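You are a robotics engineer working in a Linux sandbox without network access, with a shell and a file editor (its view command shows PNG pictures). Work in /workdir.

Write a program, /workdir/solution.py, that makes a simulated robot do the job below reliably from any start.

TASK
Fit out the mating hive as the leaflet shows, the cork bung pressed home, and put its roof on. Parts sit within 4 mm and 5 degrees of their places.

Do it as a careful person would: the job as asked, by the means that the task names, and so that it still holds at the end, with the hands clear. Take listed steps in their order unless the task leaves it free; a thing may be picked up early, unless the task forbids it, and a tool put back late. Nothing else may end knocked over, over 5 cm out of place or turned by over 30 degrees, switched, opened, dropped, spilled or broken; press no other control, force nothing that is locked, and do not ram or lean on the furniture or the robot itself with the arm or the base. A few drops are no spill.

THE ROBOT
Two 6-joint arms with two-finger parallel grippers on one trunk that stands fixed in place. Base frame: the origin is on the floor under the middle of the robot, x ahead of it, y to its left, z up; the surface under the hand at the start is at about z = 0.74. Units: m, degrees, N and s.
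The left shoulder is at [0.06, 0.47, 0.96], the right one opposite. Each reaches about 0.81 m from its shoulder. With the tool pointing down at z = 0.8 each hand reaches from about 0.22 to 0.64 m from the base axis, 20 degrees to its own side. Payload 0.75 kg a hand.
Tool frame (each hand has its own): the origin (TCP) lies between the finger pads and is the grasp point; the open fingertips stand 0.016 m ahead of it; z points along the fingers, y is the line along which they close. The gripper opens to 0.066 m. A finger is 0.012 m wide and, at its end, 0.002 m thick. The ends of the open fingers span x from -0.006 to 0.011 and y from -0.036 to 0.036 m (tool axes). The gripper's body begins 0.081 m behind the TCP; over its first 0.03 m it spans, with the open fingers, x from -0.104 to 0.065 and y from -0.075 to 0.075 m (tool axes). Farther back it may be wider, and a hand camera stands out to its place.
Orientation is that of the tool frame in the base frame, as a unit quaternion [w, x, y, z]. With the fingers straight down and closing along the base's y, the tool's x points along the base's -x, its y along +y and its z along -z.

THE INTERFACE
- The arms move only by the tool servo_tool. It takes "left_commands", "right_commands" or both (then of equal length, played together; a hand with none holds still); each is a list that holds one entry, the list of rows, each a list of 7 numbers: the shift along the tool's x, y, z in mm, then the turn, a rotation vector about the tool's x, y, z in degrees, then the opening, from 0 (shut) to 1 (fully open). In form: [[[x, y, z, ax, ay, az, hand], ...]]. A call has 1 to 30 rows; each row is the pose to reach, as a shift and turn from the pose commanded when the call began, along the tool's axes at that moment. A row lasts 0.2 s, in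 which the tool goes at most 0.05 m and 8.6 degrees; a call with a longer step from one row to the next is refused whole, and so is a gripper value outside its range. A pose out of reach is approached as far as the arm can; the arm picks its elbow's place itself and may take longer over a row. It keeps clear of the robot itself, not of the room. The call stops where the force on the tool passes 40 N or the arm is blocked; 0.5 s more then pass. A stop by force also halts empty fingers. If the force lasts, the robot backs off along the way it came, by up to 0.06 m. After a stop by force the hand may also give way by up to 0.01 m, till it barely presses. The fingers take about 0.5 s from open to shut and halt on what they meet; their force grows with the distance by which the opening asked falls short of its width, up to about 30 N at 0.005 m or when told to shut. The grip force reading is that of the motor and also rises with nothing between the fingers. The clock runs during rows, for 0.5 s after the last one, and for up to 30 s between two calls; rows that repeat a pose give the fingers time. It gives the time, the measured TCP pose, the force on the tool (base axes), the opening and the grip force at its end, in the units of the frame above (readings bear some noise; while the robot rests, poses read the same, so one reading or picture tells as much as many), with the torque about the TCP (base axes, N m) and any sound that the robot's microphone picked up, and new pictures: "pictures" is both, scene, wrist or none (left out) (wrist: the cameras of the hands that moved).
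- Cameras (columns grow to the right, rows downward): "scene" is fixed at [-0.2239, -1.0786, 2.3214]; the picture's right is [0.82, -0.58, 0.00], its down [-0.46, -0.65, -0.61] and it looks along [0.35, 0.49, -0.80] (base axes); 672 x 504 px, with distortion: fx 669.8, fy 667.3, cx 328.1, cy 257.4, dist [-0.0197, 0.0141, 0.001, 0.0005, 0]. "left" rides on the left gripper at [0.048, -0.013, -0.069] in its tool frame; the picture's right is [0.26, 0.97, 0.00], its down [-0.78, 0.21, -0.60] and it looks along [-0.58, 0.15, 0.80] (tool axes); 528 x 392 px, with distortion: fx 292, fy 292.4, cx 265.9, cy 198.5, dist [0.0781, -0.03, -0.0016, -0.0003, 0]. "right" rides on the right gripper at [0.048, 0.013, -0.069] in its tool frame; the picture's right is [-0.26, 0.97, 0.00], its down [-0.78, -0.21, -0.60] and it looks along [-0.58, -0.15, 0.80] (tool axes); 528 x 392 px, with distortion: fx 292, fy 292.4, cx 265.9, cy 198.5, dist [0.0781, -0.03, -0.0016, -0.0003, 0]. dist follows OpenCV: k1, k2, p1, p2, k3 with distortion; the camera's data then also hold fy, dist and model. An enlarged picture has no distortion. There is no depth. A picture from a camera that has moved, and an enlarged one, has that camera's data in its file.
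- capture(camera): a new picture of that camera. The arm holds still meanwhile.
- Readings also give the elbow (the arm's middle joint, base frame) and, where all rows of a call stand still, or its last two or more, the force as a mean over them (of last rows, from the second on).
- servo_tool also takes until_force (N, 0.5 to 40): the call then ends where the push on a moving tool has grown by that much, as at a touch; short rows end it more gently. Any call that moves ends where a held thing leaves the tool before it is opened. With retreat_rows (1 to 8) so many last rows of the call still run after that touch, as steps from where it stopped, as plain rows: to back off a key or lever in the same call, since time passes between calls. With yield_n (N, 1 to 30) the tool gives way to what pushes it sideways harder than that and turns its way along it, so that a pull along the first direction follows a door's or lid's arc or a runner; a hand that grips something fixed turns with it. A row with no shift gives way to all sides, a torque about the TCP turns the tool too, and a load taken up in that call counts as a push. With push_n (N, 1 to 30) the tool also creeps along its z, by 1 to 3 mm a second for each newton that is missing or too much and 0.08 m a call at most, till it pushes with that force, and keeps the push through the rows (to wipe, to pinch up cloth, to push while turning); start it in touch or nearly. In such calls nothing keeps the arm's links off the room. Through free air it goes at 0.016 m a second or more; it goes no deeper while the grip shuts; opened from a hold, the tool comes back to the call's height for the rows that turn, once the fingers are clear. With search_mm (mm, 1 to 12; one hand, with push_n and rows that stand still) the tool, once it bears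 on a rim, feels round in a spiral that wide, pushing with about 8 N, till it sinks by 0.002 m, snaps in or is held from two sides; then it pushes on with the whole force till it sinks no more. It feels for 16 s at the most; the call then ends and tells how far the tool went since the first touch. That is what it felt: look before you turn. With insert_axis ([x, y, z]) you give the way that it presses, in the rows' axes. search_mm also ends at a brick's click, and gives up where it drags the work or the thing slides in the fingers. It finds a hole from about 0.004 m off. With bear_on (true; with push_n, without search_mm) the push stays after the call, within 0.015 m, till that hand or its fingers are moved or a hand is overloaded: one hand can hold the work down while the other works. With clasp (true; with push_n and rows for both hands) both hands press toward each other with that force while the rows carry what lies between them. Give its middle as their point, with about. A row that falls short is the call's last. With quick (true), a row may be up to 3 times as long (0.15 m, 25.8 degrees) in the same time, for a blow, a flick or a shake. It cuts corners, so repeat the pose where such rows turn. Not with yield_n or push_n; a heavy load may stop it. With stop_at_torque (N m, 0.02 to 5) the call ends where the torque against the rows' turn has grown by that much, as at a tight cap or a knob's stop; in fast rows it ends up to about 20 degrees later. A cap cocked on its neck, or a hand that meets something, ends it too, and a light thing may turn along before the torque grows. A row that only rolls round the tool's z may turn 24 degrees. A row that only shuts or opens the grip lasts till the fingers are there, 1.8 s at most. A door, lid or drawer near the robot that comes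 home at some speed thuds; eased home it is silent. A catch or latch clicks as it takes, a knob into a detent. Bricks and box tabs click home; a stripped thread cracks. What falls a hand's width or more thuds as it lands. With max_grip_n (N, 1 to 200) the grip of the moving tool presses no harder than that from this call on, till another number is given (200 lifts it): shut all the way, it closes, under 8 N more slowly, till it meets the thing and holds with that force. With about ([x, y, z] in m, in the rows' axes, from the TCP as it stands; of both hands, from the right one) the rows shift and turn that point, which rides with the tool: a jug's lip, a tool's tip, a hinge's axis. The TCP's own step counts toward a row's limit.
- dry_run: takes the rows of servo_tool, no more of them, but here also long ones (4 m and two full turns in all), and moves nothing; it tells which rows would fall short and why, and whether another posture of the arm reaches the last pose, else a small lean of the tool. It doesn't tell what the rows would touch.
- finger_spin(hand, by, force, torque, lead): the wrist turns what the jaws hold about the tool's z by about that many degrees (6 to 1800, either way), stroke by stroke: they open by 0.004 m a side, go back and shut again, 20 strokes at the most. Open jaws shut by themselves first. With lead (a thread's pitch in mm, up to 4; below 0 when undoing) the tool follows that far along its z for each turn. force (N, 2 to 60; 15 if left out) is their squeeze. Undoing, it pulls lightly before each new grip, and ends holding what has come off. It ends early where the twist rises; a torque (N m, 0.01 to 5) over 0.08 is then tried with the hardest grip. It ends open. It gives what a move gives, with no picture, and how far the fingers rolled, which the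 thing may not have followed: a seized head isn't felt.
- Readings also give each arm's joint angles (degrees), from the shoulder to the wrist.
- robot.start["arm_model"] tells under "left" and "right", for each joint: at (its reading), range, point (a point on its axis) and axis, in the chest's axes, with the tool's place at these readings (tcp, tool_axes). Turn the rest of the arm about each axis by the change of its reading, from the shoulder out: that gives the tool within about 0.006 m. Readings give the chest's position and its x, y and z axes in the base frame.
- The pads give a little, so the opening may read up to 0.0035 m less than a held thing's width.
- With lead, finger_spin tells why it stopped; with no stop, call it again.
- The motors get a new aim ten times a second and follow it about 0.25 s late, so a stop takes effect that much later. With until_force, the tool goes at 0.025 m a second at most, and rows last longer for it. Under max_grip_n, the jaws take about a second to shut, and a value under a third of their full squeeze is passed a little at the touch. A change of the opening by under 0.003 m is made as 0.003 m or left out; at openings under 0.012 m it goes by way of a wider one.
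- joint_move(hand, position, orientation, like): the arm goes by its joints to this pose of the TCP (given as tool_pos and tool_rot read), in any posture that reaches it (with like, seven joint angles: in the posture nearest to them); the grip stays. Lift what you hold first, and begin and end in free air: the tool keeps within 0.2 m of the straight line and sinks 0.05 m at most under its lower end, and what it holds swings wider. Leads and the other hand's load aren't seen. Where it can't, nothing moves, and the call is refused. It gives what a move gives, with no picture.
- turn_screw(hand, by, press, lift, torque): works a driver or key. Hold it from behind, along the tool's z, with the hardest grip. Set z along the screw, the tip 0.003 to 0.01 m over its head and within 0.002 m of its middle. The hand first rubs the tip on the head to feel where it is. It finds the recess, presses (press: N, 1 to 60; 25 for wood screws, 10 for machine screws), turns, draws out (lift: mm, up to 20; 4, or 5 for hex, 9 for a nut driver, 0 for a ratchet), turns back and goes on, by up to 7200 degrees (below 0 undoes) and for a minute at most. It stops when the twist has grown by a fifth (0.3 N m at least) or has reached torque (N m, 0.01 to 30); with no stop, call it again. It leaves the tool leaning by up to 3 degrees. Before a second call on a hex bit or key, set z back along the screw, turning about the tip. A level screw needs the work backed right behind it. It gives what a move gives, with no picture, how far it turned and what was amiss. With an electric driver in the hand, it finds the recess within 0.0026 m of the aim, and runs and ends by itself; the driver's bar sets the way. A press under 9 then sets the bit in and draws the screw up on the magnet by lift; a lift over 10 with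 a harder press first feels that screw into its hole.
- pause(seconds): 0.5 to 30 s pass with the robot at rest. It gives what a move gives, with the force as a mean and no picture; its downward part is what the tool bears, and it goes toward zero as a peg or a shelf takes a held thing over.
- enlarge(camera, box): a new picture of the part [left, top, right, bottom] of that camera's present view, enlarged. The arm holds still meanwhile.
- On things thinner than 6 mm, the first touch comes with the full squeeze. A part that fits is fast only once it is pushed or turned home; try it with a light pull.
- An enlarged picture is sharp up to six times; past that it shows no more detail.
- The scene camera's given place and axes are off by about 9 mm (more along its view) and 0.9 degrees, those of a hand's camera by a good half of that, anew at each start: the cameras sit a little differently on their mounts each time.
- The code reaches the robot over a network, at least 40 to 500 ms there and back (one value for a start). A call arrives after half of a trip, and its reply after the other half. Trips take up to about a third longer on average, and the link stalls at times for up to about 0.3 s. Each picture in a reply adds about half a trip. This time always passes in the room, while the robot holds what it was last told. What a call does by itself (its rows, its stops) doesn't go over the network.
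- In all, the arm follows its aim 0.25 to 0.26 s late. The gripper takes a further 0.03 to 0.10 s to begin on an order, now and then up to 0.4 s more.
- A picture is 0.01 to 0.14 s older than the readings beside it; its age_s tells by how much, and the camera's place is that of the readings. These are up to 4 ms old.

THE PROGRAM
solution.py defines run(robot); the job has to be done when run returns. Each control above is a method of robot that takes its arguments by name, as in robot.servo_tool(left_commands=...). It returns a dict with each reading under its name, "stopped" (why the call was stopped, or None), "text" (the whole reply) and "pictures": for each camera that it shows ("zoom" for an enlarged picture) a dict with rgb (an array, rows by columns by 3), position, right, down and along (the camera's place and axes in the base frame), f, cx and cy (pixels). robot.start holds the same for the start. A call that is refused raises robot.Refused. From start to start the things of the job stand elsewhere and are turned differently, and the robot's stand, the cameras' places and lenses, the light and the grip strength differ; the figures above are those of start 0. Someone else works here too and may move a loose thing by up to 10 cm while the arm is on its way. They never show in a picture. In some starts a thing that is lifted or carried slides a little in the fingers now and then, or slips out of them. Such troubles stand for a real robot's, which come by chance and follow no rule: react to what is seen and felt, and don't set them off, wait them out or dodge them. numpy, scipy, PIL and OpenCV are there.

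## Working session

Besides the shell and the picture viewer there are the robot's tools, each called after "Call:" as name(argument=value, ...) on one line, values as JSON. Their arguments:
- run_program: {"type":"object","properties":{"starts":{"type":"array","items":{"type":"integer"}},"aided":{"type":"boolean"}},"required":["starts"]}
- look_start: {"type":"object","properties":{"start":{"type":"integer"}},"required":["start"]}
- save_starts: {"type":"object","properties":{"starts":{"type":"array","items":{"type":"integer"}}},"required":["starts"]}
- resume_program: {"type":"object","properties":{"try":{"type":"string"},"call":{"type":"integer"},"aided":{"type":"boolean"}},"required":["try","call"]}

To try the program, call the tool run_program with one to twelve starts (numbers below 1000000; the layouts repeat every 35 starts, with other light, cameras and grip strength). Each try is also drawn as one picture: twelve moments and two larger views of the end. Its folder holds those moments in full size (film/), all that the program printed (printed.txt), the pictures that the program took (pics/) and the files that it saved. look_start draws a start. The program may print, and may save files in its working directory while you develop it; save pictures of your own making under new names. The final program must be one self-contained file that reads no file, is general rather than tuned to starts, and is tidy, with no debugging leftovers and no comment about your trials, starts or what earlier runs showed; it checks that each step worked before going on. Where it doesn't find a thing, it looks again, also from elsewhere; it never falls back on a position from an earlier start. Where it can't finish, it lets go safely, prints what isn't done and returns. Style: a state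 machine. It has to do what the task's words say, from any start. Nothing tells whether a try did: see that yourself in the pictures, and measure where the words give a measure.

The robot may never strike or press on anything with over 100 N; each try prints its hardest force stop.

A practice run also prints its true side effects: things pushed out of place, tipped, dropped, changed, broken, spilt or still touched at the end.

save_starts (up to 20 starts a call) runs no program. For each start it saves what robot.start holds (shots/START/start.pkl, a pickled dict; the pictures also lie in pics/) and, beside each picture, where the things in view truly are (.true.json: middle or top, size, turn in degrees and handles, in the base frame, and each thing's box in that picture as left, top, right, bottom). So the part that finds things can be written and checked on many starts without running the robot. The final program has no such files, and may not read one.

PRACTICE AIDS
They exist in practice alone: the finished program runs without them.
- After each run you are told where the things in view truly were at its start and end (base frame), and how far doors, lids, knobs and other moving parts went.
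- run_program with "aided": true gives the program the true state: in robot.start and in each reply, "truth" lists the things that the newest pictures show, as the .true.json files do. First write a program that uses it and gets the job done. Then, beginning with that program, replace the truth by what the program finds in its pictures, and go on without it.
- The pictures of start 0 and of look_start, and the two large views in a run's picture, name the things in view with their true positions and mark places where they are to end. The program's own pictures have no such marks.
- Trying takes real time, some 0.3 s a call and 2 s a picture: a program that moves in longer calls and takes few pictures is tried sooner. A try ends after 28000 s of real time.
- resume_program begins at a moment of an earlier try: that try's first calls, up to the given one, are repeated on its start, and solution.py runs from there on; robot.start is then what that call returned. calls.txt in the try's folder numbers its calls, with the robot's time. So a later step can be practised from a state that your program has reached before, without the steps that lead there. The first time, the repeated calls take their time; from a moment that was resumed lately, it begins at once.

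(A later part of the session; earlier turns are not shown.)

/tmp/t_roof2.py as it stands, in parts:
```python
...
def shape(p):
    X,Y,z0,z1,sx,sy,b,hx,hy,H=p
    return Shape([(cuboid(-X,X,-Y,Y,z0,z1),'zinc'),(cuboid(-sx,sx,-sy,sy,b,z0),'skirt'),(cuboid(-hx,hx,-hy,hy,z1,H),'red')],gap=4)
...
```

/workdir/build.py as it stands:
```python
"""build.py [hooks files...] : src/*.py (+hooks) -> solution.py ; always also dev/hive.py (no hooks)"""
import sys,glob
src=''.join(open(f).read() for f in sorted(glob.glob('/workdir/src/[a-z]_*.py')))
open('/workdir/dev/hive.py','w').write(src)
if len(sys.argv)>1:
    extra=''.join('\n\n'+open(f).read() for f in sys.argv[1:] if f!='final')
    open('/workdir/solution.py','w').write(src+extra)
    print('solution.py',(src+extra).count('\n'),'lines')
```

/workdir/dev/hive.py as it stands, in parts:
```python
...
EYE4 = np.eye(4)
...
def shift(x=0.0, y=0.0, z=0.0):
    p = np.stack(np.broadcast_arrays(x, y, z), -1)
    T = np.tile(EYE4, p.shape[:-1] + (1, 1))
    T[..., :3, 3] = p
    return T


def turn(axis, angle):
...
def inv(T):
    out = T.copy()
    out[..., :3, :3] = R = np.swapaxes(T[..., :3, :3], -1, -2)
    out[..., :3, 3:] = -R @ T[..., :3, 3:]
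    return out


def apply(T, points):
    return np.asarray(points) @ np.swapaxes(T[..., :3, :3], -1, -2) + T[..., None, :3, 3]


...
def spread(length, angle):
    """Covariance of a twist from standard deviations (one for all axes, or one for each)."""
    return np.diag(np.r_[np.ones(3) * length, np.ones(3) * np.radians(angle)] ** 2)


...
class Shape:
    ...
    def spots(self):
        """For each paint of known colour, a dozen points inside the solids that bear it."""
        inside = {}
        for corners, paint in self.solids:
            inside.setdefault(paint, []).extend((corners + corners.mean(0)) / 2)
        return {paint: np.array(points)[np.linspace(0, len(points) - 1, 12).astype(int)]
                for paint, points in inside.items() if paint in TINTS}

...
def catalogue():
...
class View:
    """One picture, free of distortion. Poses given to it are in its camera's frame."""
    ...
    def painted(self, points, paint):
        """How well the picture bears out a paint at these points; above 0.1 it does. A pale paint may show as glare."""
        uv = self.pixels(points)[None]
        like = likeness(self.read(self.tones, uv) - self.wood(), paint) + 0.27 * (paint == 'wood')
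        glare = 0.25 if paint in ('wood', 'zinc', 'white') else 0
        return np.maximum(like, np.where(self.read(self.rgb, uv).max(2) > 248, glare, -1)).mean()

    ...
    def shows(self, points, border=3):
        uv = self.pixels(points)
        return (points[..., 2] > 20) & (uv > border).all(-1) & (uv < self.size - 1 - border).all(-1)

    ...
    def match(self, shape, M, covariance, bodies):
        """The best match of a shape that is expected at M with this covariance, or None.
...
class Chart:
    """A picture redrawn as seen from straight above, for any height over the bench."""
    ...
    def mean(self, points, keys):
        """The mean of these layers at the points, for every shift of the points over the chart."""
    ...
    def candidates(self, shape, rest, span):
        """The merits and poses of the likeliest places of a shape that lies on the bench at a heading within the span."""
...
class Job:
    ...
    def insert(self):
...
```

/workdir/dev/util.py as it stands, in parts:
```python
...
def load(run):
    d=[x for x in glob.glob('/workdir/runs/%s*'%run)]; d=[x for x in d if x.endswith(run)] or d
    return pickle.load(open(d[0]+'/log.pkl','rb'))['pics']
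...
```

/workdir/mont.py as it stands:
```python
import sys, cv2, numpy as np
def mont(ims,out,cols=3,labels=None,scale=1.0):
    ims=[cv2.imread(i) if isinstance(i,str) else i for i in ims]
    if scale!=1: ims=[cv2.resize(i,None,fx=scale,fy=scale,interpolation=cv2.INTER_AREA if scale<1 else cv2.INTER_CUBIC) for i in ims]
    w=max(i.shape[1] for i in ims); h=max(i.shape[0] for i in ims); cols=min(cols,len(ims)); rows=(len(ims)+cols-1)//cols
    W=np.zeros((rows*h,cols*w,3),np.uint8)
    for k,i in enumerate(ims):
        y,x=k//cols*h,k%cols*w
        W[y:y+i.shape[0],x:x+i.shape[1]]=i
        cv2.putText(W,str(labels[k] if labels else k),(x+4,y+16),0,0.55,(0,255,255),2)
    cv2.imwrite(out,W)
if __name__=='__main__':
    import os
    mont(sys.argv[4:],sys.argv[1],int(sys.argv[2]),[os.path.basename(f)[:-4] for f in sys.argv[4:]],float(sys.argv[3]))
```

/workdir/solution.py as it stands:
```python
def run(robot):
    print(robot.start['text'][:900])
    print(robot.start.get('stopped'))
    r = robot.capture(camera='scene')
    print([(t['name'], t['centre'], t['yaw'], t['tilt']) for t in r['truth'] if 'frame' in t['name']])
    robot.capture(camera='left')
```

Call:
resume_program(try="020_start24", call=238, aided=true)

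```text
start 24: the program ran to its end; ended at 398 s after 2 calls; force stops 0; side effects: none; picture: runs/022_start24/film.png
truly, at the start (base frame, m): hive box middle [0.397, -0.13, 0.805], turned -78.0 degrees; comb frame middle [0.39, 0.232, 0.814], turned -75.0 degrees; comb frame middle [0.403, 0.183, 0.814], turned -75.0 degrees; comb frame middle [0.416, 0.135, 0.814], turned -75.0 degrees; queen excluder middle [0.429, 0.087, 0.809], turned -75.0 degrees; syrup feeder middle [0.355, -0.301, 0.762], turned -89.0 degrees; feeder float middle [0.311, -0.394, 0.758], turned -119.0 degrees; feeder float middle [0.561, -0.152, 0.758], turned 173.0 degrees; entrance slide middle [0.288, -0.606, 0.744], turned 76.0 degrees; crown board middle [0.506, 0.42, 0.752], turned 109.0 degrees; queen cage middle [0.374, -0.602, 0.773], turned -164.0 degrees; hive roof middle [0.56, -0.427, 0.771], turned -115.0 degrees; cork bung middle [0.281, 0.089, 0.751], turned -105.0 degrees; frame stand middle [0.41, 0.159, 0.802], turned -75.0 degrees
truly, at the end (base frame, m): hive box middle [0.397, -0.132, 0.805], turned -78.0 degrees; comb frame middle [0.39, 0.231, 0.814], turned -75.0 degrees; comb frame middle [0.403, 0.185, 0.815], turned -75.0 degrees; comb frame middle [0.419, 0.127, 0.811], turned -176.0 degrees; queen excluder middle [0.416, -0.15, 0.809], turned -78.0 degrees; syrup feeder middle [0.427, -0.196, 0.84], turned 102.0 degrees; feeder float middle [0.455, -0.191, 0.84], turned 159.0 degrees; feeder float middle [0.4, -0.202, 0.84], turned 125.0 degrees; entrance slide middle [0.288, -0.606, 0.744], turned 76.0 degrees; crown board middle [0.506, 0.42, 0.752], turned 109.0 degrees; queen cage middle [0.374, -0.602, 0.773], turned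 -164.0 degrees; hive roof middle [0.56, -0.427, 0.771], turned -115.0 degrees; cork bung middle [0.281, 0.089, 0.751], turned -105.0 degrees; frame stand middle [0.409, 0.159, 0.802], turned -75.0 degrees; slotted block middle [0.355, -0.505, 0.757], turned -90.0 degrees
time_s: 397.5
left_tool_pos: [0.4248, 0.1059, 1.0183]
left_tool_rot: [0.009, 0.645, 0.764, 0.0]
left_wrist_force: [-4.3, 2.9, -3.2]
left_wrist_torque: [-0.12, -0.23, 0.02]
left_opening: 0.0
left_finger_force: 23.9
left_joint angles: [45.0, 33.3, 0.0, 49.0, -0.1, 96.7, -35.3]
left_elbow: [0.2121, 0.3179, 1.1778]
right_tool_pos: [0.3867, -0.143, 0.9253]
right_tool_rot: [0.404, -0.1, 0.907, 0.067]
right_wrist_force: [1.2, -0.2, 0.0]
right_wrist_torque: [0.09, 0.07, -0.04]
right_opening: 0.0659
right_finger_force: 0.2
right_joint angles: [57.4, 9.1, 0.0, 119.8, -71.4, 31.5, 102.1]
right_elbow: [0.1169, -0.3801, 1.2469]
left joints allow a turn about the tool's z of: [140.0, -210.0]
chest position: [-0.0001, -0.0001, 0.96]
chest axes: [[1.0, 0.0, 0.0], [0.0, 1.0, 0.0], [0.0, 0.0, 1.0]]
stopped in row 20 (left hand): the held thing left the tool; the commanded pose is now the measured one
stopped in row 20 (left hand): the held thing left the tool; the commanded pose is now the measured one
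[('comb frame', [0.39, 0.231, 0.814], -75.0, 0), ('comb frame', [0.403, 0.185, 0.815], -75.0, 4), ('comb frame', [0.419, 0.127, 0.811], -176.0, 15), ('frame stand', [0.409, 0.159, 0.802], -75.0, 0)]
```

```bash
cd /workdir; python3 build.py final; ls runs | wc -l; for f in runs/*/log.txt; do grep -H "STOPPED.*left the" $f | cut -c1-60 | while read l; do n=$(echo $l | awk '{print $2}'); echo "$l" ; done; done; echo; grep -h "== recover" runs/01[5-9]*/log.txt | awk '{print $5,$6,$7}' | cut -c1-60 | sort | uniq -c | sort -rn | head -40
```

```text
solution.py 2125 lines
96
runs/015_start81/log.txt: 921 1748.3 STOPPED servo_tool stop
runs/015_start81/log.txt: 934 1769.6 STOPPED servo_tool stop
runs/017_start107/log.txt: 686 1426.9 STOPPED servo_tool sto
runs/019_start184/log.txt: 748 1435.4 STOPPED servo_tool sto

     26 box Lost(box) 
     25 cage Stuck('no free
      6 float Lost(float) 
      5 slide Stuck('the slide
      4 roof Stopped('stopped in
      3 slide Lost(slide) 
      3 feeder Lost(feeder) 
      3 cork Lost(cork) 
      2 crown board Lost(crown
      1 frame Stuck('no free
      1 frame Lost(frame) 
      1 feeder Lost(box) 
      1 excluder Lost(excluder) 
      1 crown board Stuck('the
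      1 cage Stuck('the cage
```

```bash
cd /workdir && grep -n "stand\|FOUND" runs/021_start20/log.txt | awk -F: '$1>560' | cut -c1-150 | head -30; cat pics.py | head -30; sed -n 1,221p src/c_vision.py
```

```text
565: 521 1078.9 FOUND cork [ 419.9 -566.9  740. ] vs truth [-6.1 -5.9 -0.2] tilt 0/0
566: 521 1078.9 look_down [ 520 -620  440    0    0] missing [box, roof, stand, crown board, block, slide, cage] (10.1s)
570: 526 1095.9 FOUND crown board [508.6 480.5 740. ] vs truth [-2.4  3.5 -0.1] tilt 0/0
571: 527 1095.9 look_down [520 400 440   0   0] missing [box, roof, stand, block, slide, cage] (7.8s)
575: 531 1108.0 FOUND box [380.7  18.6 740. ] vs truth [-0.3  2.6  0.3] tilt 0/0
576: 531 1108.0 look_down [520 130 440   0   0] missing [roof, stand, block, slide, cage] (13.3s)
579: 535 1125.3 FOUND roof [ 566.  -361.7  740. ] vs truth [ 2.9 12.3 -0. ] tilt 0/0
581: 536 1125.3 FOUND block [ 371.6 -343.3  740.1] vs truth [3.6 5.6 0.6] tilt 0/0
584: 538 1125.3 FOUND cage [ 539.4 -212.9  740. ] vs truth [2.3 6.9 0.5] tilt 0/0
585: 538 1125.3 look_down [ 520 -370  440    0    0] missing [stand, slide] (9.7s)
590: 541 1139.6 look_down [ 520 -120  440    0    0] missing [stand, slide] (5.3s)
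593: 544 1150.4 look_down [ 400. -620.  340.   25.    0.] missing [stand, slide] (2.7s)
596: 548 1165.3 look_down [400. 400. 340.  25.   0.] missing [stand, slide] (2.8s)
599: 551 1172.1 look_down [400. 130. 340.  25.   0.] missing [stand, slide] (2.9s)
603: 554 1178.9 look_down [ 400. -370.  340.   25.    0.] missing [stand, slide] (2.8s)
607: 558 1185.6 FOUND slide [ 289.5 -353.8  742. ] vs truth [ 6.4 17.2  9.9] tilt 71/57
608: 558 1185.6 look_down [ 400. -120.  340.   25.    0.] missing [stand] (4.0s)
611: 562 1199.9 look_down [ 620. -620.  380.  -25.    0.] missing [stand] 
614: 567 1213.5 look_down [620. 400. 380. -25.   0.] missing [stand] 
617: 570 1218.2 look_down [620. 130. 380. -25.   0.] missing [stand] 
621: 573 1222.9 look_down [ 620. -370.  380.  -25.    0.] missing [stand] 
625: 577 1235.3 look_down [ 620. -120.  380.  -25.    0.] missing [stand] 
628: 581 1247.1 look_down [ 460. -620.  400.  -30.    0.] missing [stand] 
631: 584 1252.0 look_down [460. 400. 400. -30.   0.] missing [stand] 
634: 587 1256.6 look_down [460. 130. 400. -30.   0.] missing [stand] 
638: 590 1261.4 look_down [ 460. -370.  400.  -30.    0.] missing [stand] 
643: 593 1266.2 look_down [ 460. -120.  400.  -30.    0.] missing [stand] 
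645: 598 1280.6 look_down [ 660.  -620.   340.    25.     0.1] missing [stand] 
648: 601 1285.6 look_down [660.  400.  340.   25.    0.1] missing [stand] 
650: 604 1290.2 look_down [660.  130.  340.   25.    0.1] missing [stand] 
"""pics.py RUN first last|list [cols scale] : overlays of logged looks -> pics/a.png"""
import sys,pickle,glob,cv2,numpy as np
from mont import mont
d=glob.glob('/workdir/runs/%s*'%sys.argv[1]); d=[x for x in d if x.endswith(sys.argv[1])] or d
P=pickle.load(open(d[0]+'/log.pkl','rb'))['pics']
ks=[k for a in sys.argv[2].split(',') for k in (range(int(a.split('-')[0]),int(a.split('-')[1])+1) if '-' in a else [int(a)]) if k<len(P)]
cols=int(sys.argv[3]) if len(sys.argv)>3 else 4; sc=float(sys.argv[4]) if len(sys.argv)>4 else .9
ims=[]
for k in ks:
    im=cv2.imdecode(P[k]['jpg'],1); f=sc*528/im.shape[1]; im=cv2.resize(im,None,fx=f,fy=f,interpolation=cv2.INTER_AREA if f<1 else cv2.INTER_CUBIC)
    for n,(uv,r) in enumerate(P[k]['dots'] if len(sys.argv)<6 else []):
        for u,v in (uv.astype(float)+.5)*f-.5: cv2.circle(im,(int(u*16),int(v*16)),10,[(0,255,0),(255,255,0),(255,0,255)][n%3] if r else (0,0,255),-1,cv2.LINE_AA,4)
    ims.append(im)
mont(ims,'/workdir/pics/a.png',cols,['%d %s'%(k,' '.join(P[k]['label']).replace("'",'')[:48]) for k in ks])


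# ----------------------------------------------------------------------------------------- vision

Match = namedtuple('Match', 'pose score evidence information pull')
Outline = namedtuple('Outline', 'pixels normals lengths scale jacobian')


class View:
    """One picture, free of distortion. Poses given to it are in its camera's frame."""

    def __init__(self, rgb, focal=1.0, centre=(0, 0)):
        self.rgb, self.focal, self.centre = rgb, focal, np.array(centre)
        self.size = np.array(rgb.shape[1::-1])
        log = np.log(cv2.GaussianBlur(rgb.astype(np.float32), (0, 0), 0.8) + 25)
        self.tones = np.dstack([log.mean(2), 1.2 * (log[..., 0] - log[..., 1]), 0.8 * (log[..., 1] - log[..., 2])])
        soft = cv2.GaussianBlur(self.tones, (0, 0), 0.8)
        self.slopes = cv2.Sobel(soft, -1, 1, 0) / 8, cv2.Sobel(soft, -1, 0, 1) / 8
        self.faint = 0.004 + 1.5 * float(np.median(norm(np.dstack(self.slopes), axis=2)))
        self._half = self._bins = None

    @classmethod
    def of(cls, picture):
        rgb, f, cx, cy = picture['rgb'], picture['f'], picture['cx'], picture['cy']
        if 'dist' in picture:
            lens, ideal = (np.array([[f, 0, cx], [0, fy, cy], [0, 0, 1]]) for fy in (picture['fy'], f))
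            maps = cv2.initUndistortRectifyMap(lens, np.array(picture['dist'], float), None, ideal, rgb.shape[1::-1], cv2.CV_32FC1)
            rgb = cv2.remap(rgb, *maps, cv2.INTER_CUBIC, borderMode=cv2.BORDER_REPLICATE)
        return cls(rgb, f, (cx, cy))

    def half(self):
        if self._half is None:
            w, h = self.size // 2
            small = cv2.resize(self.rgb[:2 * h, :2 * w].astype(np.float32), (w, h), interpolation=cv2.INTER_AREA)
            self._half = View(small, self.focal / 2, (self.centre - 0.5) / 2)
        return self._half

    def wood(self):
        """The tones of the bench."""
        tones = self.tones[::4, ::4].reshape(-1, 3)
        woody = (np.abs(tones[:, 1:] - (0.23, 0.26)) < (0.15, 0.11)).all(1)
        return np.median(tones[woody] if woody.mean() > 0.05 else tones, axis=0)

    def painted(self, points, paint):
        """How well the picture bears out a paint at these points; above 0.1 it does. A pale paint may show as glare."""
        uv = self.pixels(points)[None]
        like = likeness(self.read(self.tones, uv) - self.wood(), paint) + 0.27 * (paint == 'wood')
        glare = 0.25 if paint in ('wood', 'zinc', 'white') else 0
        return np.maximum(like, np.where(self.read(self.rgb, uv).max(2) > 248, glare, -1)).mean()

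    def pixels(self, points):
        return self.centre + self.focal * points[..., :2] / np.maximum(points[..., 2:], 1)

    def shows(self, points, border=3):
        uv = self.pixels(points)
        return (points[..., 2] > 20) & (uv > border).all(-1) & (uv < self.size - 1 - border).all(-1)

    @staticmethod
    def read(image, uv):
        uv = uv.astype(np.float32)
        return cv2.remap(image, uv[..., 0], uv[..., 1], cv2.INTER_LINEAR, borderMode=cv2.BORDER_REPLICATE)

    def edginess(self, across, along):
        """Near 1 on a clear edge of the wanted direction, about 0 on texture, below 0 on one that crosses it."""
        across, along = norm(across, axis=-1), norm(along, axis=-1)
        return (across - along) / (np.hypot(across, along) + self.faint)

    def bins(self):
        if self._bins is None:
            gx, gy = self.slopes
            turns = [(float(np.cos(a)), float(np.sin(a))) for a in np.arange(8) * np.pi / 8]
            self._bins = [cv2.GaussianBlur(self.edginess(c * gx + s * gy, c * gy - s * gx), (0, 0), 0.6) for c, s in turns]
        return self._bins

    def samples(self, shape, M, bodies):
        index = shape.showing(inv(M)[:3, 3])
        points = apply(M, shape.points[index])
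        inside = self.shows(points)
        return index[inside][~hidden(points[inside], np.zeros(3), bodies)]

    def outline(self, shape, M, index):
        """The samples in the picture, and how far each moves across its edge for a twist of the shape."""
        points, run = apply(M, shape.points[index]), shape.tangents[index] @ M[:3, :3].T
        depth = np.maximum(points[:, 2:], 1)
        flat = run[:, :2] - points[:, :2] * run[:, 2:] / depth
        stretch, scale = norm(flat, axis=1) + 1e-9, self.focal / depth[:, 0]
        normals = np.c_[-flat[:, 1], flat[:, 0]] / stretch[:, None]
        push = np.c_[normals, -(normals * points[:, :2] / depth).sum(1)] @ M[:3, :3] * scale[:, None]
        return Outline(self.pixels(points), normals, stretch * scale * shape.lengths[index], scale,
                       np.c_[push, np.cross(shape.points[index], push)])

    def nearest_edges(self, line, width, low, high):
        """For each sample, the offset along its normal of the likeliest edge between the bounds, and how clear that is."""
        steps = np.arange(-int(2 * width) - 3, int(2 * width) + 4)
        across = line.pixels[:, None] + steps[:, None] * line.normals[:, None]
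        along = (line.normals[:, ::-1] * (1, -1))[:, None]
        profile = sum(self.read(self.tones, across + k * along) for k in (-1.5, 0, 1.5)) / 3
        slope = norm(profile[:, 2:] - profile[:, :-2], axis=2) / 2
        mid = slope[:, 1:-1]
        clear = ((mid >= slope[:, 2:]) & (mid > slope[:, :-2])) * mid / (mid + 2 * self.faint)
        clear *= (steps[2:-2] > low[:, None]) & (steps[2:-2] < high[:, None])
        best, row = (clear * np.exp(-0.5 * (steps[2:-2] / width) ** 2)).argmax(1), np.arange(len(mid))
        a, b, c = (slope[row, best + k] for k in range(3))
        return steps[best + 2] + np.clip(0.5 * (a - c) / (a - 2 * b + c - 1e-9), -0.5, 0.5), clear[row, best]

    def support(self, line):
        """The picture's edginess at each sample."""
        slack = np.maximum(0.5, 0.25 * line.scale)[:, None, None] * np.array([-1, 0, 1])[:, None]
        gx, gy = (self.read(g, line.pixels[:, None] + slack * line.normals[:, None]) for g in self.slopes)
        c, s = line.normals.T[..., None, None]
        return self.edginess(c * gx + s * gy, c * gy - s * gx).max(1)

    def refine(self, shape, M, expected, covariance, bodies, widths):
        """Pull the shape onto the picture's edges, held back by what is known of its pose."""
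        prior = np.linalg.inv(covariance)
        for k, width in enumerate(widths):
            if k % 3 == 0:
                index = self.samples(shape, M, bodies)
                if len(index) < 10:
                    return None
            line = self.outline(shape, M, index)
            width = max(width, 0.45 * np.median(line.scale))
            lengths, low, high = claims(line)
            offset, clear = self.nearest_edges(line, width, low - 0.3 * width, high + 0.3 * width)
            trust = clear * lengths / np.maximum(12, 10 * line.scale) / (0.1 + (0.15 * line.scale) ** 2)
            J, drift, step = line.jacobian, log6(inv(expected) @ M), np.zeros(6)
            for _ in range(4):
                weight = trust / (1 + (2 * (offset - J @ step) / width) ** 2) ** 2
                information, pull = J.T @ (J * weight[:, None]), J.T @ (weight * offset)
                step = np.linalg.solve(information + prior, pull - prior @ drift)
            M = M @ exp6(step)
        line = self.outline(shape, M, index)
        lengths, support = claims(line)[0], self.support(line)
        return Match(M, np.average(support, weights=lengths), lengths @ (support - 0.25), information, pull - information @ step)

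    def sweep(self, line, reach):
        """The outline's mean edginess for every shift of up to reach pixels."""
        size = 2 * reach + 1
        every = slice(None, None, 1 + len(line.pixels) // 240)
        direction = np.round(np.arctan2(line.normals[every, 1], line.normals[every, 0]) * 8 / np.pi).astype(int) % 8
        corner = np.round(line.pixels[every]).astype(int)
        padded = [cv2.copyMakeBorder(b, reach, reach, reach, reach, cv2.BORDER_CONSTANT) for b in self.bins()]
        total = np.zeros((size, size), np.float32)
        for k, (u, v), length in zip(direction, corner, line.lengths[every].tolist()):
            total += length * padded[k][v:v + size, u:u + size]
        return total / line.lengths[every].sum()

    def match(self, shape, M, covariance, bodies):
        """The best match of a shape that is expected at M with this covariance, or None.

        Shifts across the picture are swept; the two widest of the other directions are sampled."""
        index = self.samples(shape, M, bodies)
        if len(index) < 10:
            return None
        middle = shape.points[index].mean(0)
        x, y, z = apply(M, middle)[0]
        lens = self.focal / z * np.array([[1, 0, -x / z], [0, 1, -y / z]]) @ M[:3, :3]
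        lens = np.c_[lens, np.cross(middle, lens)]
        blur = lens @ covariance @ lens.T + np.eye(2)
        root = square_root(covariance - covariance @ lens.T @ np.linalg.solve(blur, lens @ covariance))
        line = self.outline(shape, M, index)
        _, sizes, modes = np.linalg.svd(line.jacobian @ root / np.sqrt(len(index)), False)
        reach, view, coarse = 3 * np.sqrt(np.linalg.eigvalsh(blur)[1]), self, 1
        while max(reach, 5 * sizes[0]) > 25 * coarse and shape.radius * view.focal > 60 * z:
            view, coarse = view.half(), 2 * coarse
        n = int(min(reach / coarse, 120)) + 1
        moves = coarse * np.stack(grid(*[np.arange(-n, n + 1)] * 2)[::-1], 1)
        costs, starts = moves @ np.linalg.inv(blur), []
        counts = np.minimum(sizes[:2] / coarse * 1.2, (7, 3)).astype(int)
        for draw in np.stack(grid(*[np.arange(-c, c + 1) * 2.6 / (c + 0.5) for c in counts]), 1):
            trial = M @ exp6(root @ modes[:2].T @ draw)
            inside = index[view.shows(apply(trial, shape.points[index]), 0)]
            if 2 * len(inside) > len(index):
                merit = view.sweep(view.outline(shape, trial, inside), n)
                merit = merit - 0.005 * ((costs * moves).sum(1).reshape(merit.shape) + draw @ draw)
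                starts += [(merit.flat[k], trial @ exp6(covariance @ lens.T @ costs[k])) for k in peaks(merit, 2)]
        starts.sort(key=lambda start: -start[0])
        widths = np.geomspace(np.clip(min(sizes[0], max(sizes[2], coarse)) + 1.5 * coarse, 2.5, 9), 1.5, 6)
        found = [self.refine(shape, start, M, covariance, bodies, widths) for _, start in starts[:4]]
        found = [m._replace(evidence=m.evidence / claims(line)[0].sum()) for m in found if m]
        return max(found, key=lambda m: m.evidence - 0.004 * surprise(M, m.pose, covariance), default=None)


def likeness(tint, paint):
    """How much more a colour, given as its difference from the bench's, is like the paint than the bench is."""
    own = np.array(TINTS[paint], np.float32)
    scale = np.float32([0.35, 1, 1]) / np.float32(0.11 + 0.2 * norm(own[1:]))
    like, bench = (np.exp(-0.5 * ((scale * (colour - own)) ** 2).sum(-1)) for colour in (tint, 0))
    return (like - bench) * (0.4 if paint == 'wood' else 1)


def claims(line):
    """Edges that run side by side compete for what the picture shows.

    For each sample: its share of its length, and how far its claim reaches to either side."""
    near = cKDTree(line.pixels).query(line.pixels, min(14, len(line.pixels)))[1]
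    offsets, normals = line.pixels[near] - line.pixels[:, None], line.normals[:, None]
    across, along = (offsets * normals).sum(2), (offsets * normals[..., ::-1] * (1, -1)).sum(2)
    reach = (line.lengths[near] + line.lengths[:, None]) / 2
    overlap = np.clip(reach - np.abs(along), 0, np.minimum(line.lengths[near], line.lengths[:, None])) / line.lengths[:, None]
    overlap *= np.abs((line.normals[near] * normals).sum(2)) > 0.9
    crowd = (overlap * np.exp(-0.5 * (across / 1.8) ** 2)).sum(1)
    low, high = (np.where((overlap > 0.25) & (side * across > 1), np.abs(across), 99).min(1) * side / 2 for side in (-1, 1))
    return line.lengths / np.maximum(crowd, 1), low, high


def square_root(covariance):
    values, vectors = np.linalg.eigh(covariance)
    return vectors * np.sqrt(np.maximum(values, 0))


def peaks(image, count):
    """Flat indices of the highest local maxima."""
    image = image.astype(np.float32)
    tops = np.flatnonzero(image >= cv2.dilate(image, np.ones((5, 5), np.uint8)))
    return tops[np.argsort(-image.ravel()[tops])[:count]]


def surprise(expected, found, covariance):
    twist = log6(inv(expected) @ found)
    return twist @ np.linalg.solve(covariance, twist)
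```

```bash
cd /workdir && python3 pics.py 021_start20 125-135,139-141,144,148 4 0.65
```

```text
(no output)
```

View /workdir/pics/a.png

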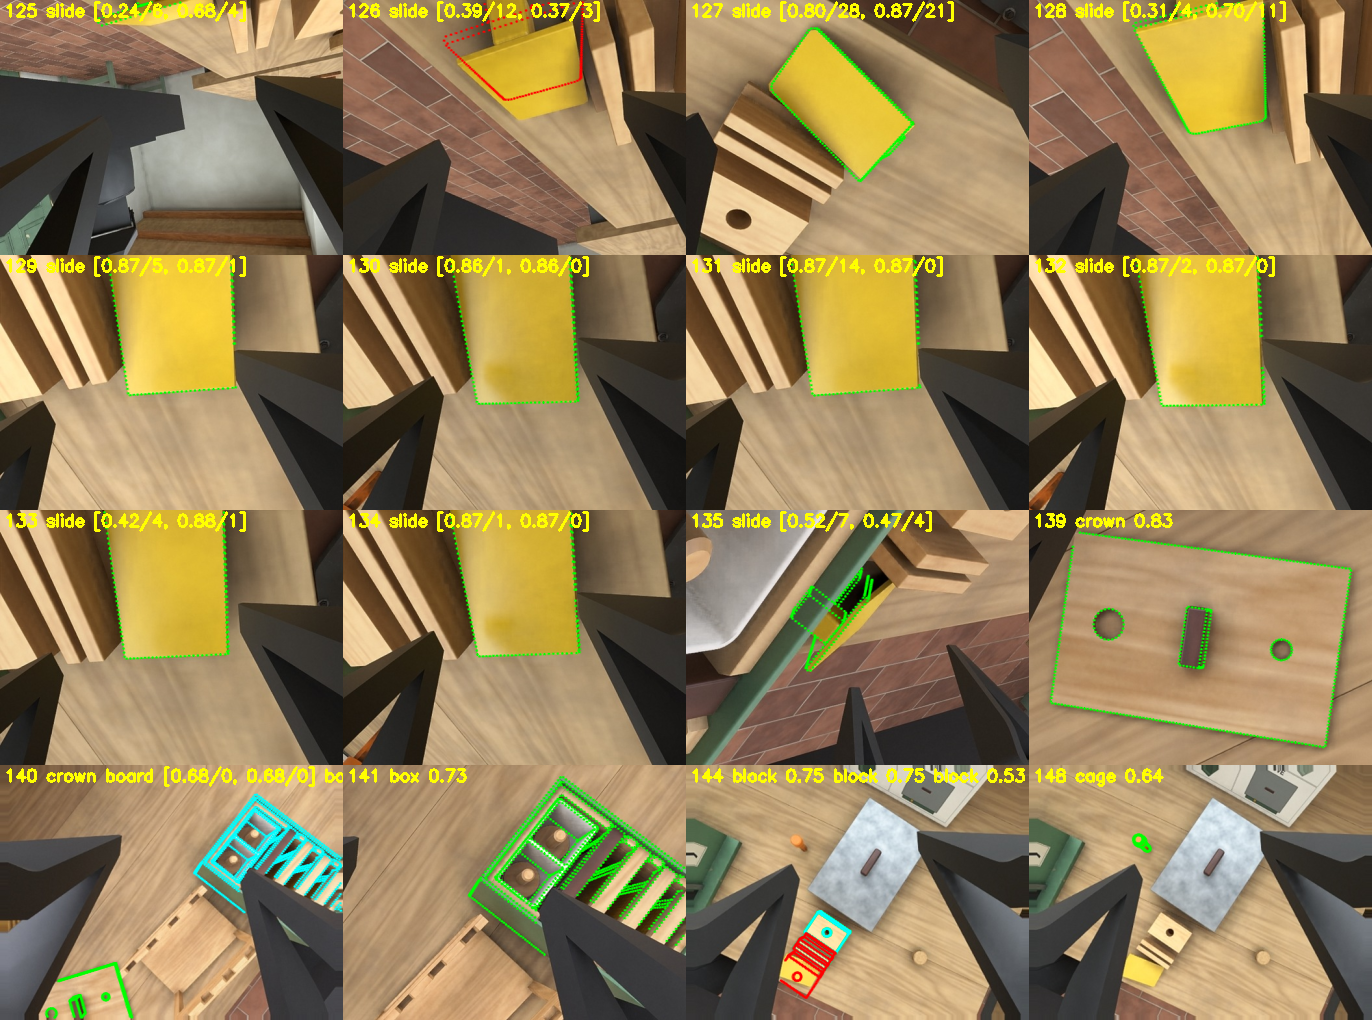

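```bash
cd /workdir/dev && cat replay.py | head -40; sed -n 95,220p ../src/a_geometry.py; cat > t_stand.py <<'E'
import pickle,cv2,sys
from hive import *
P=pickle.load(open('/workdir/runs/021_start20/log.pkl','rb'))['pics']
kinds=catalogue(); shape=kinds['stand'].shape
T0=shift(408,219,740)@turn('z',-96)
for k,p in enumerate(P):
    if k<136 or not p['fits']: continue
    rgb=cv2.imdecode(p['jpg'],1)[...,::-1]; view=View(np.ascontiguousarray(rgb),p['focal'],p['centre']); C=p['fits'][0]['C']
    M=inv(C)@T0; share=view.shows(apply(M,shape.probes)).mean()
    if share<0.7: continue
    chart=Chart(view,C,[],[(240,700),(-100,500)],4.0)
    c=chart.candidates(shape,EYE4,360)
    m=view.match(shape,M,spread(5,3),[])
    print(k,'share %.2f'%share,[( '%.2f'%a, T[:2,3].round()) for a,T in c[:3]], m and '%.2f'%m.score, m and [view.painted(apply(m.pose,pts),paint) for paint,pts in shape.spots().items()])
E
OMP_NUM_THREADS=1 python3 t_stand.py
```

```text
from plot import *
def replay(run,call,fitted=0):
    """A cell as it was believed at a call of an earlier run"""
    n=int(run.split('start')[-1]); D=pickle.load(open(f'/workdir/runs/{run}/log.pkl','rb'))
    fit=[f for p in D['pics'] if p['call']<=call for f in p['fits']][-1]
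    robot=types.SimpleNamespace(start=pickle.load(open(f'/workdir/shots/{n%35 if n%35<20 else 0}/start.pkl','rb')))
    cell=Cell(robot)
    for name,T in fit['others']+[(fit['name'],fit['C']@fit['after'])]:
        t=next(x for x in cell.things if x.name==name and not x.known); t.rest(Site(None,T,()),1)
    for f in [f for p in D['pics'] if p['call']<=call for f in p['fits']][::-1]:
        for name in {n for n,_ in f['others']}:
            if not any(x.known for x in cell.things if x.name==name):
                for x,(_,T) in zip([x for x in cell.things if x.name==name],[o for o in f['others'] if o[0]==name]): x.rest(Site(None,T,()),1)
    for t in cell.things:
        if t.name in('frame','excluder') and t.known and norm((inv(cell.stand.pose)@t.pose)[:2,3])<85: t.rest(Site(cell.stand,inv(cell.stand.pose)@t.pose,STAND_GATES),1)
    for arm,(q,o,T) in zip(cell.arms,fit['arms']):
        arm.joints.readings=q; arm.joints.nudge(0); arm.opening=o
    cell.bound_room(); cell.bound_bench()
    for i in range(fitted):
        t,site=cell.task(); t.rest(site,1); cell.fitted.append(t)
    return cell
if __name__=='__main__':
    cell=replay(sys.argv[1],int(sys.argv[2]),int(sys.argv[3])); P=Planner(cell); S=Stager(cell,P)
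    print([(t.name,t.pose[:2,3].round()) for t in cell.things if t.known and not t.bases], cell.backs)
    _e=S.effort; _d=S.drag
    def eff(place,u,ig=(),limit=np.inf):
        r=_e(place,u,ig,limit); print('  effort',place[:2,3],[t.name for t in ig],'%.0f'%r,'limit %.0f'%limit); return r
    def dr(place):
        r=_d(place); print('  drag',place[:2,3],'%.1f'%r[0]); return r
    S.effort=eff; S.drag=dr
    t=time.time(); print(S.better_place(True), time.time()-t)
    cv2.imwrite('/workdir/pics/a.png',plot(cell,'',0.6))

def cuboid(x0, x1, y0, y1, z0, z1):
    return np.stack(grid((x0, x1), (y0, y1), (z0, z1)), 1).astype(float)


def circle(radius, z, x=0.0, y=0.0):
    a = np.arange(24) * np.pi / 12
    return np.c_[x + radius * np.cos(a), y + radius * np.sin(a), np.full(24, z)]


def lathe(*radii_and_heights):
    return np.vstack([circle(r, z) for r, z in radii_and_heights])


def prism(outline, axis, *levels):
    return np.vstack([np.insert(np.array(outline, float), axis, level, axis=1) for level in levels])


class Shape:
    """A union of convex solids, each given as (corners, paint), and closed marks as (points, normal).

    It keeps sample points along those edges that can show in a picture. A 'plain' solid shows none,
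    a 'black' one only its outline."""

    def __init__(self, solids, marks=(), gap=2.5):
        hulls = [ConvexHull(corners) for corners, _ in solids]
        planes = [np.unique(hull.equations.round(5), axis=0) for hull in hulls]
        self.solids, self.marks, self.planes = solids, marks, np.vstack(planes)
        self.first = np.cumsum([0] + [len(p) for p in planes[:-1]])
        self.corners = np.vstack([corners for corners, _ in solids])
        self.low, self.high = self.corners.min(0), self.corners.max(0)
        self.middle, self.radius = (self.low + self.high) / 2, norm(self.high - self.low) / 2
        edges = []
        for k, hull in enumerate(hulls):
            normal = hull.equations[:, :3]
            for f, (triangle, neighbours) in enumerate(zip(hull.simplices, hull.neighbors)):
                edges += [(*hull.points[np.delete(triangle, m)].ravel(), *normal[f], *normal[g], k)
                          for m, g in enumerate(neighbours) if g > f and normal[f] @ normal[g] < 0.9999]
        for points, normal in marks:
            edges += [(*a, *b, *normal, *normal, -1) for a, b in zip(points, np.roll(points, 1, axis=0))]
        edges = np.array(edges)
        count = np.maximum(1, np.round(norm(edges[:, 3:6] - edges[:, :3], axis=1) / gap)).astype(int)
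        share = np.concatenate([(np.arange(n) + 0.5) / n for n in count])
        edges, count = np.repeat(edges, count, axis=0), np.repeat(count, count)
        run, n1, n2, solid = edges[:, 3:6] - edges[:, :3], edges[:, 6:9], edges[:, 9:12], edges[:, 12].astype(int)
        points = edges[:, :3] + share[:, None] * run
        paint = np.array([name for _, name in solids] + ['mark'])

        def neighbour(side):
            depth = self.depths(points + 0.15 * side)
            depth[solid >= 0, solid[solid >= 0]] = 1
            return depth.min(1) < 0, paint[depth.argmin(1)] == paint[solid]

        (covered, _), (in1, like1), (in2, like2) = neighbour(n1 + n2), neighbour(n1 - n2), neighbour(n2 - n1)
        seam = ~covered & (in1 & like1 | in2 & like2)
        keep = ((solid < 0) | ~(seam | in1 & in2)) & (paint[solid] != 'plain')
        self.points, self.n1, self.n2 = points[keep], n1[keep], n2[keep]
        self.tangents = (run / norm(run, axis=1, keepdims=True))[keep]
        self.lengths = (norm(run, axis=1) / count)[keep]
        self.rounded = (((n1 * n2).sum(1) > 0.94) & (solid >= 0) | (paint[solid] == 'black'))[keep]
        cell = min(14.0, self.radius / 4)
        self.probes = points[np.unique(np.round(points / cell), axis=0, return_index=True)[1]]

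    def spots(self):
        """For each paint of known colour, a dozen points inside the solids that bear it."""
        inside = {}
        for corners, paint in self.solids:
            inside.setdefault(paint, []).extend((corners + corners.mean(0)) / 2)
        return {paint: np.array(points)[np.linspace(0, len(points) - 1, 12).astype(int)]
                for paint, points in inside.items() if paint in TINTS}

    def depths(self, points):
        return np.maximum.reduceat(points @ self.planes[:, :3].T + self.planes[:, 3], self.first, axis=1)

    def distance(self, points, limit):
        """A lower bound of the points' distances from the shape; good up to the limit."""
        out = norm(np.maximum(np.maximum(self.low - points, points - self.high), 0), axis=-1)
        near = out < limit
        close = points[near]
        if len(close):
            inner = np.concatenate([self.depths(close[i:i + 4000]).min(1) for i in range(0, len(close), 4000)])
            out[near] = np.where(out[near] > 0, np.maximum(inner, out[near]), inner)
        return out

    def hides(self, points, eyes):
        """Whether the shape stands between each point and its eye."""
        ray = eyes - points
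        length = norm(ray, axis=1, keepdims=True)
        ray = ray / length
        along = np.clip(((self.middle - points) * ray).sum(1, keepdims=True), 0, length)
        out = norm(points + along * ray - self.middle, axis=1) < self.radius
        if out.any():
            slope = ray[out] @ self.planes[:, :3].T
            slope[np.abs(slope) < 1e-9] = 1e-9
            cut = -(points[out] @ self.planes[:, :3].T + self.planes[:, 3] + 0.1) / slope
            enter = np.maximum.reduceat(np.where(slope < 0, cut, 0.3), self.first, axis=1)
            leave = np.minimum.reduceat(np.where(slope > 0, cut, length[out]), self.first, axis=1)
            out[out] = (np.maximum(enter, 0.3) < leave).any(1)
        return out

    def showing(self, eye):
        """Indices of the edge samples that show from the eye."""
        front1, front2 = (((eye - self.points) * n).sum(1) > 0 for n in (self.n1, self.n2))
        index = np.flatnonzero(np.where(self.rounded, front1 ^ front2, front1 | front2))
        return index[~self.hides(self.points[index], eye)]


def hidden(points, eyes, bodies):
    """Whether any of the bodies, given as (shape, pose), stands between each point and its eye."""
    out = np.zeros(len(points), bool)
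    for shape, T in bodies:
        back = inv(T)
        out |= shape.hides(apply(back, points), apply(back, eyes))
    return out


def clearance(points, radii, bodies, limit=30.0):
    """For each set of balls (the last axis but one) its least distance from the bodies, up to the limit."""
    out = np.full(points.shape[:-2], limit)
    flat = points.reshape(-1, 3)
    low, high, reach = flat.min(0), flat.max(0), limit + np.max(radii)
    for shape, T in bodies:
        middle = apply(T, shape.middle)[0]
        if norm(middle - np.clip(middle, low, high)) < shape.radius + reach:
            out = np.minimum(out, (shape.distance(apply(inv(T), points), limit + radii) - radii).min(-1))
    return out
140 share 0.98 [('0.23', array([404., 224.])), ('0.22', array([356., -40.])), ('0.22', array([492., 392.]))] 0.52 [np.float64(0.24452271809180579)]
153 share 1.00 [('0.30', array([456.,  20.])), ('0.24', array([432.,  24.])), ('0.24', array([476.,  32.]))] 0.38 [np.float64(0.0773278425137202)]
163 share 0.81 [('0.25', array([412., 224.])), ('0.21', array([440., 284.])), ('0.20', array([464., 496.]))] 0.57 [np.float64(0.13302681719263396)]
164 share 1.00 [('0.33', array([316., -44.])), ('0.33', array([340., -12.])), ('0.32', array([324., -32.]))] 0.53 [np.float64(0.23185350621740022)]
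171 share 1.00 [('0.28', array([264.,  -8.])), ('0.26', array([288., -16.])), ('0.26', array([344., -12.]))] 0.35 [np.float64(0.08314061909914017)]
```

```bash
cd /workdir && sed -n 1,58p src/e_arm.py | grep -n "DEAR\|def reserve\|def strain" ; sed -n '/^def reserve/,/^def finger_section/p' src/e_arm.py; sed -n 1,30p src/a_geometry.py; cat dev/ed.py; cat dev/aided.py; sed -n 1,200p dev/offline.py | cut -c1-200 | head -70
```

```text
7:DEAR = 25.0         # the least cost of a posture that draws on a safety margin
42:def strain(q):
48:def reserve(share):
50:    return np.where(share <= 0, 0, np.where(share < 1, DEAR * (1 + 2 * share), np.inf))
def reserve(share):
    """The cost of drawing on this share of a safety margin: so high that any other way is preferred."""
    return np.where(share <= 0, 0, np.where(share < 1, DEAR * (1 + 2 * share), np.inf))


def finger_section(z):
"""Fit out the mating hive.

Every part is a small solid model that is found, and then followed, by matching its edges in the
pictures. One Kalman filter holds the poses of the parts together with the errors of the arms and
cameras. A state machine takes the leaflet's steps in order and looks at the result of each.
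Lengths are in millimetres and angles in degrees, except in twists (exp6, log6), which use radians.
"""
from collections import Counter, namedtuple
from contextlib import suppress
from functools import lru_cache

import cv2
import numpy as np
from scipy.spatial import ConvexHull, cKDTree
from scipy.spatial.transform import Rotation

BENCH = 740.0
EYE4 = np.eye(4)
norm = np.linalg.norm

# How paints differ from the bench's wood in brightness, in red over green and in green over blue.
TINTS = {'wood': (0.15, -0.02, 0), 'green': (-0.25, -0.39, -0.07), 'zinc': (0.2, -0.23, -0.24), 'red': (-0.35, 0.07, -0.17),
         'white': (0.03, -0.17, -0.17), 'yellow': (0.03, -0.07, 0.45), 'orange': (-0.05, 0.27, 0.24)}


# ------------------------------------------------------------------------------------------ poses

def pose(position=(0, 0, 0), rotation=np.eye(3)):
    T = np.eye(4)
    T[:3, :3], T[:3, 3] = rotation, position
def sub(f,*pairs):
    s=open('/workdir/src/'+f).read()
    for a,b in zip(pairs[::2],pairs[1::2]):
        assert s.count(a)==1,(f,a,s.count(a)); s=s.replace(a,b)
    open('/workdir/src/'+f,'w').write(s)
def cheat_survey(self):
    cell = self.cell
    for arm in cell.arms: cell.park(arm)
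    for n in ('scene', 'left', 'right'): cell.robot.capture(camera=n)
    truth = [t for l in TRUTH.values() for t in l if t['name'] in NAMES]
    for t in sorted(truth, key=lambda t: t['name'] != 'frame stand'):
        n = NAMES[t['name']]; T = true_pose(t)
        free = [x for x in cell.things if x.name == n and not x.known]
        if not free: continue
        if n in ('frame', 'excluder'):
            x = (inv(cell.stand.pose) @ T)[0, 3]
            free[0].rest(Site(cell.stand, shift(min(STAND_SLOTS, key=lambda s: abs(s - x)), 0, BAR_TOP), STAND_GATES), 0.8)
        else:
            T[2, 3] = BENCH if T[2, 2] > 0.99 else T[2, 3]
            free[0].rest(Site(None, T, ()), 2)
    log('unknown', [t.name for t in cell.things if not t.known])
    cell.bound_room(); cell.bound_bench()
    for n in ('left', 'right'):
        for t in (cell.box, cell.parts[-1], cell.parts[0], cell.parts[8]):
            if t.known: self.eyes.look(n, t)
Finder.survey = cheat_survey
"""offline.py START : run solution.py's logic on a perfect kinematic stand-in (looks always succeed)"""
import sys,pickle,types,os; sys.path[:0]=['/workdir/dev']
import offline_solution as S, numpy as np
from offline_solution import *
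LAY=pickle.load(open('/workdir/dev/layouts_random.pkl','rb'))
class Fake:
    class Refused(Exception): pass
    def __init__(s,n):
        s.start=pickle.load(open(f'/workdir/shots/{n%20}/start.pkl','rb')); s.start['truth']=LAY[n]; s.r={k:v for k,v in s.start.items() if k!='truth'}; s.r['stopped']=None; s.r['text']=''
    def capture(s,camera): return dict(pictures=s.start['pictures'])
    def pause(s,seconds): return dict(s.r)
    def servo_tool(s,**k):
        job=DEV['job']
        for arm in job.cell.arms:
            rows=k.get(arm.side+'_commands')
            if not rows: continue
            R=np.array(rows[0]); assert len(R)<=30
            P=[EYE4]+[exp6(np.r_[r[:3],np.radians(r[3:6])]) for r in R]
            for a,b in zip(P,P[1:]): assert apart(a,b)[0]<50 and apart(a,b)[1]<8.6,apart(a,b)
            q=arm.q.copy(); C=joint_frames(arm.aim)[-1]
            for p in P[1:]:
                aim=joint_angles(C@p); m,h=arm.play(q)
                for _ in range(3): q=np.clip(q,aim-m-h,aim-m+h); m,h=arm.play(q)
            T=arm.shoulder@joint_frames(q)[-1]; x,y,z,w=Rotation.from_matrix(T[:3,:3]).as_quat()
            s.r[arm.side+'_tool_pos']=T[:3,3]/1000; s.r[arm.side+'_tool_rot']=[w,x,y,z]
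            s.r[arm.side+'_opening']=R[-1,6]*.066 if R[-1,6]>0 else (arm.grip.width-1)/1000
            s.r['time_s']+=len(R)*.2+.5
        return dict(s.r)
Eyes.look=lambda *a:True; Arm.push=lambda *a:None; Eyes.calibrate=lambda *a:True
os.makedirs('/tmp/off',exist_ok=True); os.chdir('/tmp/off')
for n in sys.argv[1:]:
    LOG.clear(); TRUTH.clear(); DEV['calls']=0; S.run(Fake(int(n))); os.rename('log.txt',f'log{n}.txt'); print(n,DEV['time'])
```

Call:
save_starts(starts=[20,21,22,23,24,25,26,27,28,29,30,31])

```text
shots/20: start.pkl, pics/000_scene.true.json, pics/000_right.true.json, pics/000_left.true.json
shots/21: start.pkl, pics/000_scene.true.json, pics/000_right.true.json, pics/000_left.true.json
shots/22: start.pkl, pics/000_scene.true.json, pics/000_right.true.json, pics/000_left.true.json
shots/23: start.pkl, pics/000_scene.true.json, pics/000_right.true.json, pics/000_left.true.json
shots/24: start.pkl, pics/000_scene.true.json, pics/000_right.true.json, pics/000_left.true.json
shots/25: start.pkl, pics/000_scene.true.json, pics/000_right.true.json, pics/000_left.true.json
shots/26: start.pkl, pics/000_scene.true.json, pics/000_right.true.json, pics/000_left.true.json
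shots/27: start.pkl, pics/000_scene.true.json, pics/000_right.true.json, pics/000_left.true.json
shots/28: start.pkl, pics/000_scene.true.json, pics/000_right.true.json, pics/000_left.true.json
shots/29: start.pkl, pics/000_scene.true.json, pics/000_right.true.json, pics/000_left.true.json
shots/30: start.pkl, pics/000_scene.true.json, pics/000_right.true.json, pics/000_left.true.json
shots/31: start.pkl, pics/000_scene.true.json, pics/000_right.true.json, pics/000_left.true.json
```

```bash
cd /workdir && cat dev/truth.py | head -30; grep -n "pickle.dump" -B25 dev/randlay.py | head -50; python3 - <<'E'
import json,glob,pickle
L=pickle.load(open('/workdir/dev/layouts_random.pkl','rb')); print(type(L),len(L),L[0][0])
for n in range(20,32):
    T={}
    for f in glob.glob(f'/workdir/shots/{n}/pics/*.true.json'):
        d=json.load(open(f)); d=d if isinstance(d,list) else d.get('things',d)
        for t in d: T[(t['name'],tuple(t['centre']))]=t
    print(n,len(T),[(t['name'][-5:],t['tilt']) for t in T.values() if t['tilt']>2],[(t['centre'],t['yaw']) for t in T.values() if 'block' in t['name']])
E
```

```text
NAMES={'hive box':'box','frame stand':'stand','syrup feeder':'feeder','feeder float':'float','entrance slide':'slide','crown board':'crown board','queen cage':'cage','hive roof':'roof','cork bung':'cork','slotted block':'block','comb frame':'frame','queen excluder':'excluder'}
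CENTRE={'box':(0,-15,65.25),'stand':(0,0,62.25),'feeder':(0,0,22),'float':(0,0,18),'slide':(0,-13,42),'crown board':(0,0,11.9),'cage':(0,0,33.5),'roof':(0,0,31),'cork':(0,0,10.8),'block':(0,0,17.5),'frame':(0,0,-50.15),'excluder':(0,0,-54.5)}
def true_pose(t):
    n=NAMES[t['name']]; tilt=t['tilt']
    if n=='slide' and tilt==90: tilt=-90
    return shift(*np.array(t['centre'])*1000)@turn('z',t['yaw'])@turn('x',tilt if tilt and abs(tilt)>20 else 0)@shift(*-np.array(CENTRE[n],float))
10-                x,y,h=draw(); T=on_bench(sh,rest,x,y,h)
11-                if not bodies or clearance(apply(T,sh.probes),0.0,bodies,60.)>gap and all(clearance(apply(B,s.probes),0.0,[(sh,T)],60.)>gap for s,B in bodies):
12-                    if apply(T,sh.corners)[:,0].min()<255: continue
13-                    bodies.append((sh,T)); out.append(dict(name=INV[name],centre=list(apply(T,CENTRE[name])[0]/1000),yaw=h,tilt=tilt)); return T
14-            raise ValueError
15-        try:
16-            by=-15-280*U()**1.6; B=put('box',lambda:(U(390,660),by,90*r.integers(4)+U(-25,25)*U()))
17-            S=put('stand',lambda:(U(360,570),by+U(200,320),-90+U(-28,30)*U()**.5))
18-            for n,x in zip(('excluder','frame','frame','frame'),STAND_SLOTS[::-1]):
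19-                T=S@shift(x,0,BAR_TOP); out.append(dict(name=INV[n],centre=list(apply(T,CENTRE[n])[0]/1000),yaw=np.degrees(np.arctan2(T[1,0],T[0,0])),tilt=0))
20-            put('crown board',lambda:(U(380,560),S[1,3]+U(190,300),U(-180,180)))
21-            put('block',lambda:(r.choice([355,405,405,455,330]),round((by-U(310,400))/50)*50-5,-90))
22-            put('roof',lambda:(U(545,670),by-U(255,430),U(-180,180)))
23-            small=lambda:(290+440*U()**2,by+U(-500,130),U(-180,180))
24-            put('feeder',lambda:(300+290*U()**2,by+U(-230,60),U(-180,180)),gap=25)
25-            for n in ('float','float','cork'): put(n,small,gap=25)
26-            if U()<.15: put('cage',small,turn('x',85.3),85,gap=25)
27-            else: put('cage',small,gap=25)
28-            if U()<.15: put('slide',small,turn('x',-90),90,gap=25)
29-            else: put('slide',small,turn('x',71.5),71.5,gap=25)
30-            return out
31-        except ValueError: pass
32-if __name__=='__main__':
33-    LAY=pickle.load(open('/workdir/dev/layouts.pkl','rb'))
34-    for s in range(1000,1060): LAY[s]=make(s)
35:    pickle.dump(LAY,open('/workdir/dev/layouts_random.pkl','wb'))
<class 'dict'> 81 {'name': 'hive box', 'centre': [0.395, -0.098, 0.805], 'size': [0.216, 0.169, 0.131], 'yaw': 3.0, 'tilt': 0, 'foot_top_z': [0.74, 0.871], 'box': [260, -4, 486, 223]}
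20 15 [('slide', 71)] [([0.361, -0.352, 0.757], -96.0)]
21 14 [('slide', 71)] []
22 15 [('slide', 71)] [([0.405, -0.405, 0.757], -90.0)]
23 14 [('slide', 71)] []
24 14 [('slide', 71)] []
25 15 [('slide', 71)] [([0.405, -0.555, 0.757], -90.0)]
26 15 [('slide', 71)] [([0.405, -0.555, 0.757], -90.0)]
27 15 [('slide', 71)] [([0.405, -0.355, 0.757], -90.0)]
28 14 [('slide', 71)] []
29 15 [('slide', 71)] [([0.405, -0.505, 0.757], -90.0)]
30 14 [('slide', 71)] []
31 15 [('slide', 71)] [([0.355, -0.455, 0.757], -90.0)]
```

```bash
cd /workdir && python3 - <<'E'
import json,glob,pickle
L=pickle.load(open('/workdir/dev/layouts_random.pkl','rb'))
B={21:(405,-505),23:(440,-508),24:(355,-505),28:(464,-387),30:(405,-505)}
for n in range(20,32):
    T={}
    for f in glob.glob(f'/workdir/shots/{n}/pics/*.true.json'):
        d=json.load(open(f)); d=d if isinstance(d,list) else d.get('things',d)
        for t in d: T[(t['name'],tuple(t['centre']))]=t
    L[n]=list(T.values())
    if n in B: L[n].append(dict(name='slotted block',centre=[B[n][0]/1000,B[n][1]/1000,.757],yaw=-123 if n==28 else -90,tilt=0))
pickle.dump(L,open('/workdir/dev/layouts_random.pkl','wb'))
E
ls runs/020_start28/film; python3 - <<'E'
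import sys; sys.path.insert(0,'/workdir')
from mont import mont
import glob,cv2
F=sorted(glob.glob('/workdir/runs/020_start28/film/*.png'))
mont([cv2.imread(f) for f in F[1:]],'/workdir/pics/a.png',4,[f.split('/')[-1] for f in F[1:]],0.55)
E
```

```text
00_0s.png
01_68s.png
02_103s.png
03_223s.png
04_350s.png
05_491s.png
06_757s.png
07_992s.png
08_1224s.png
09_1507s.png
10_1762s.png
11_2120s.png
```

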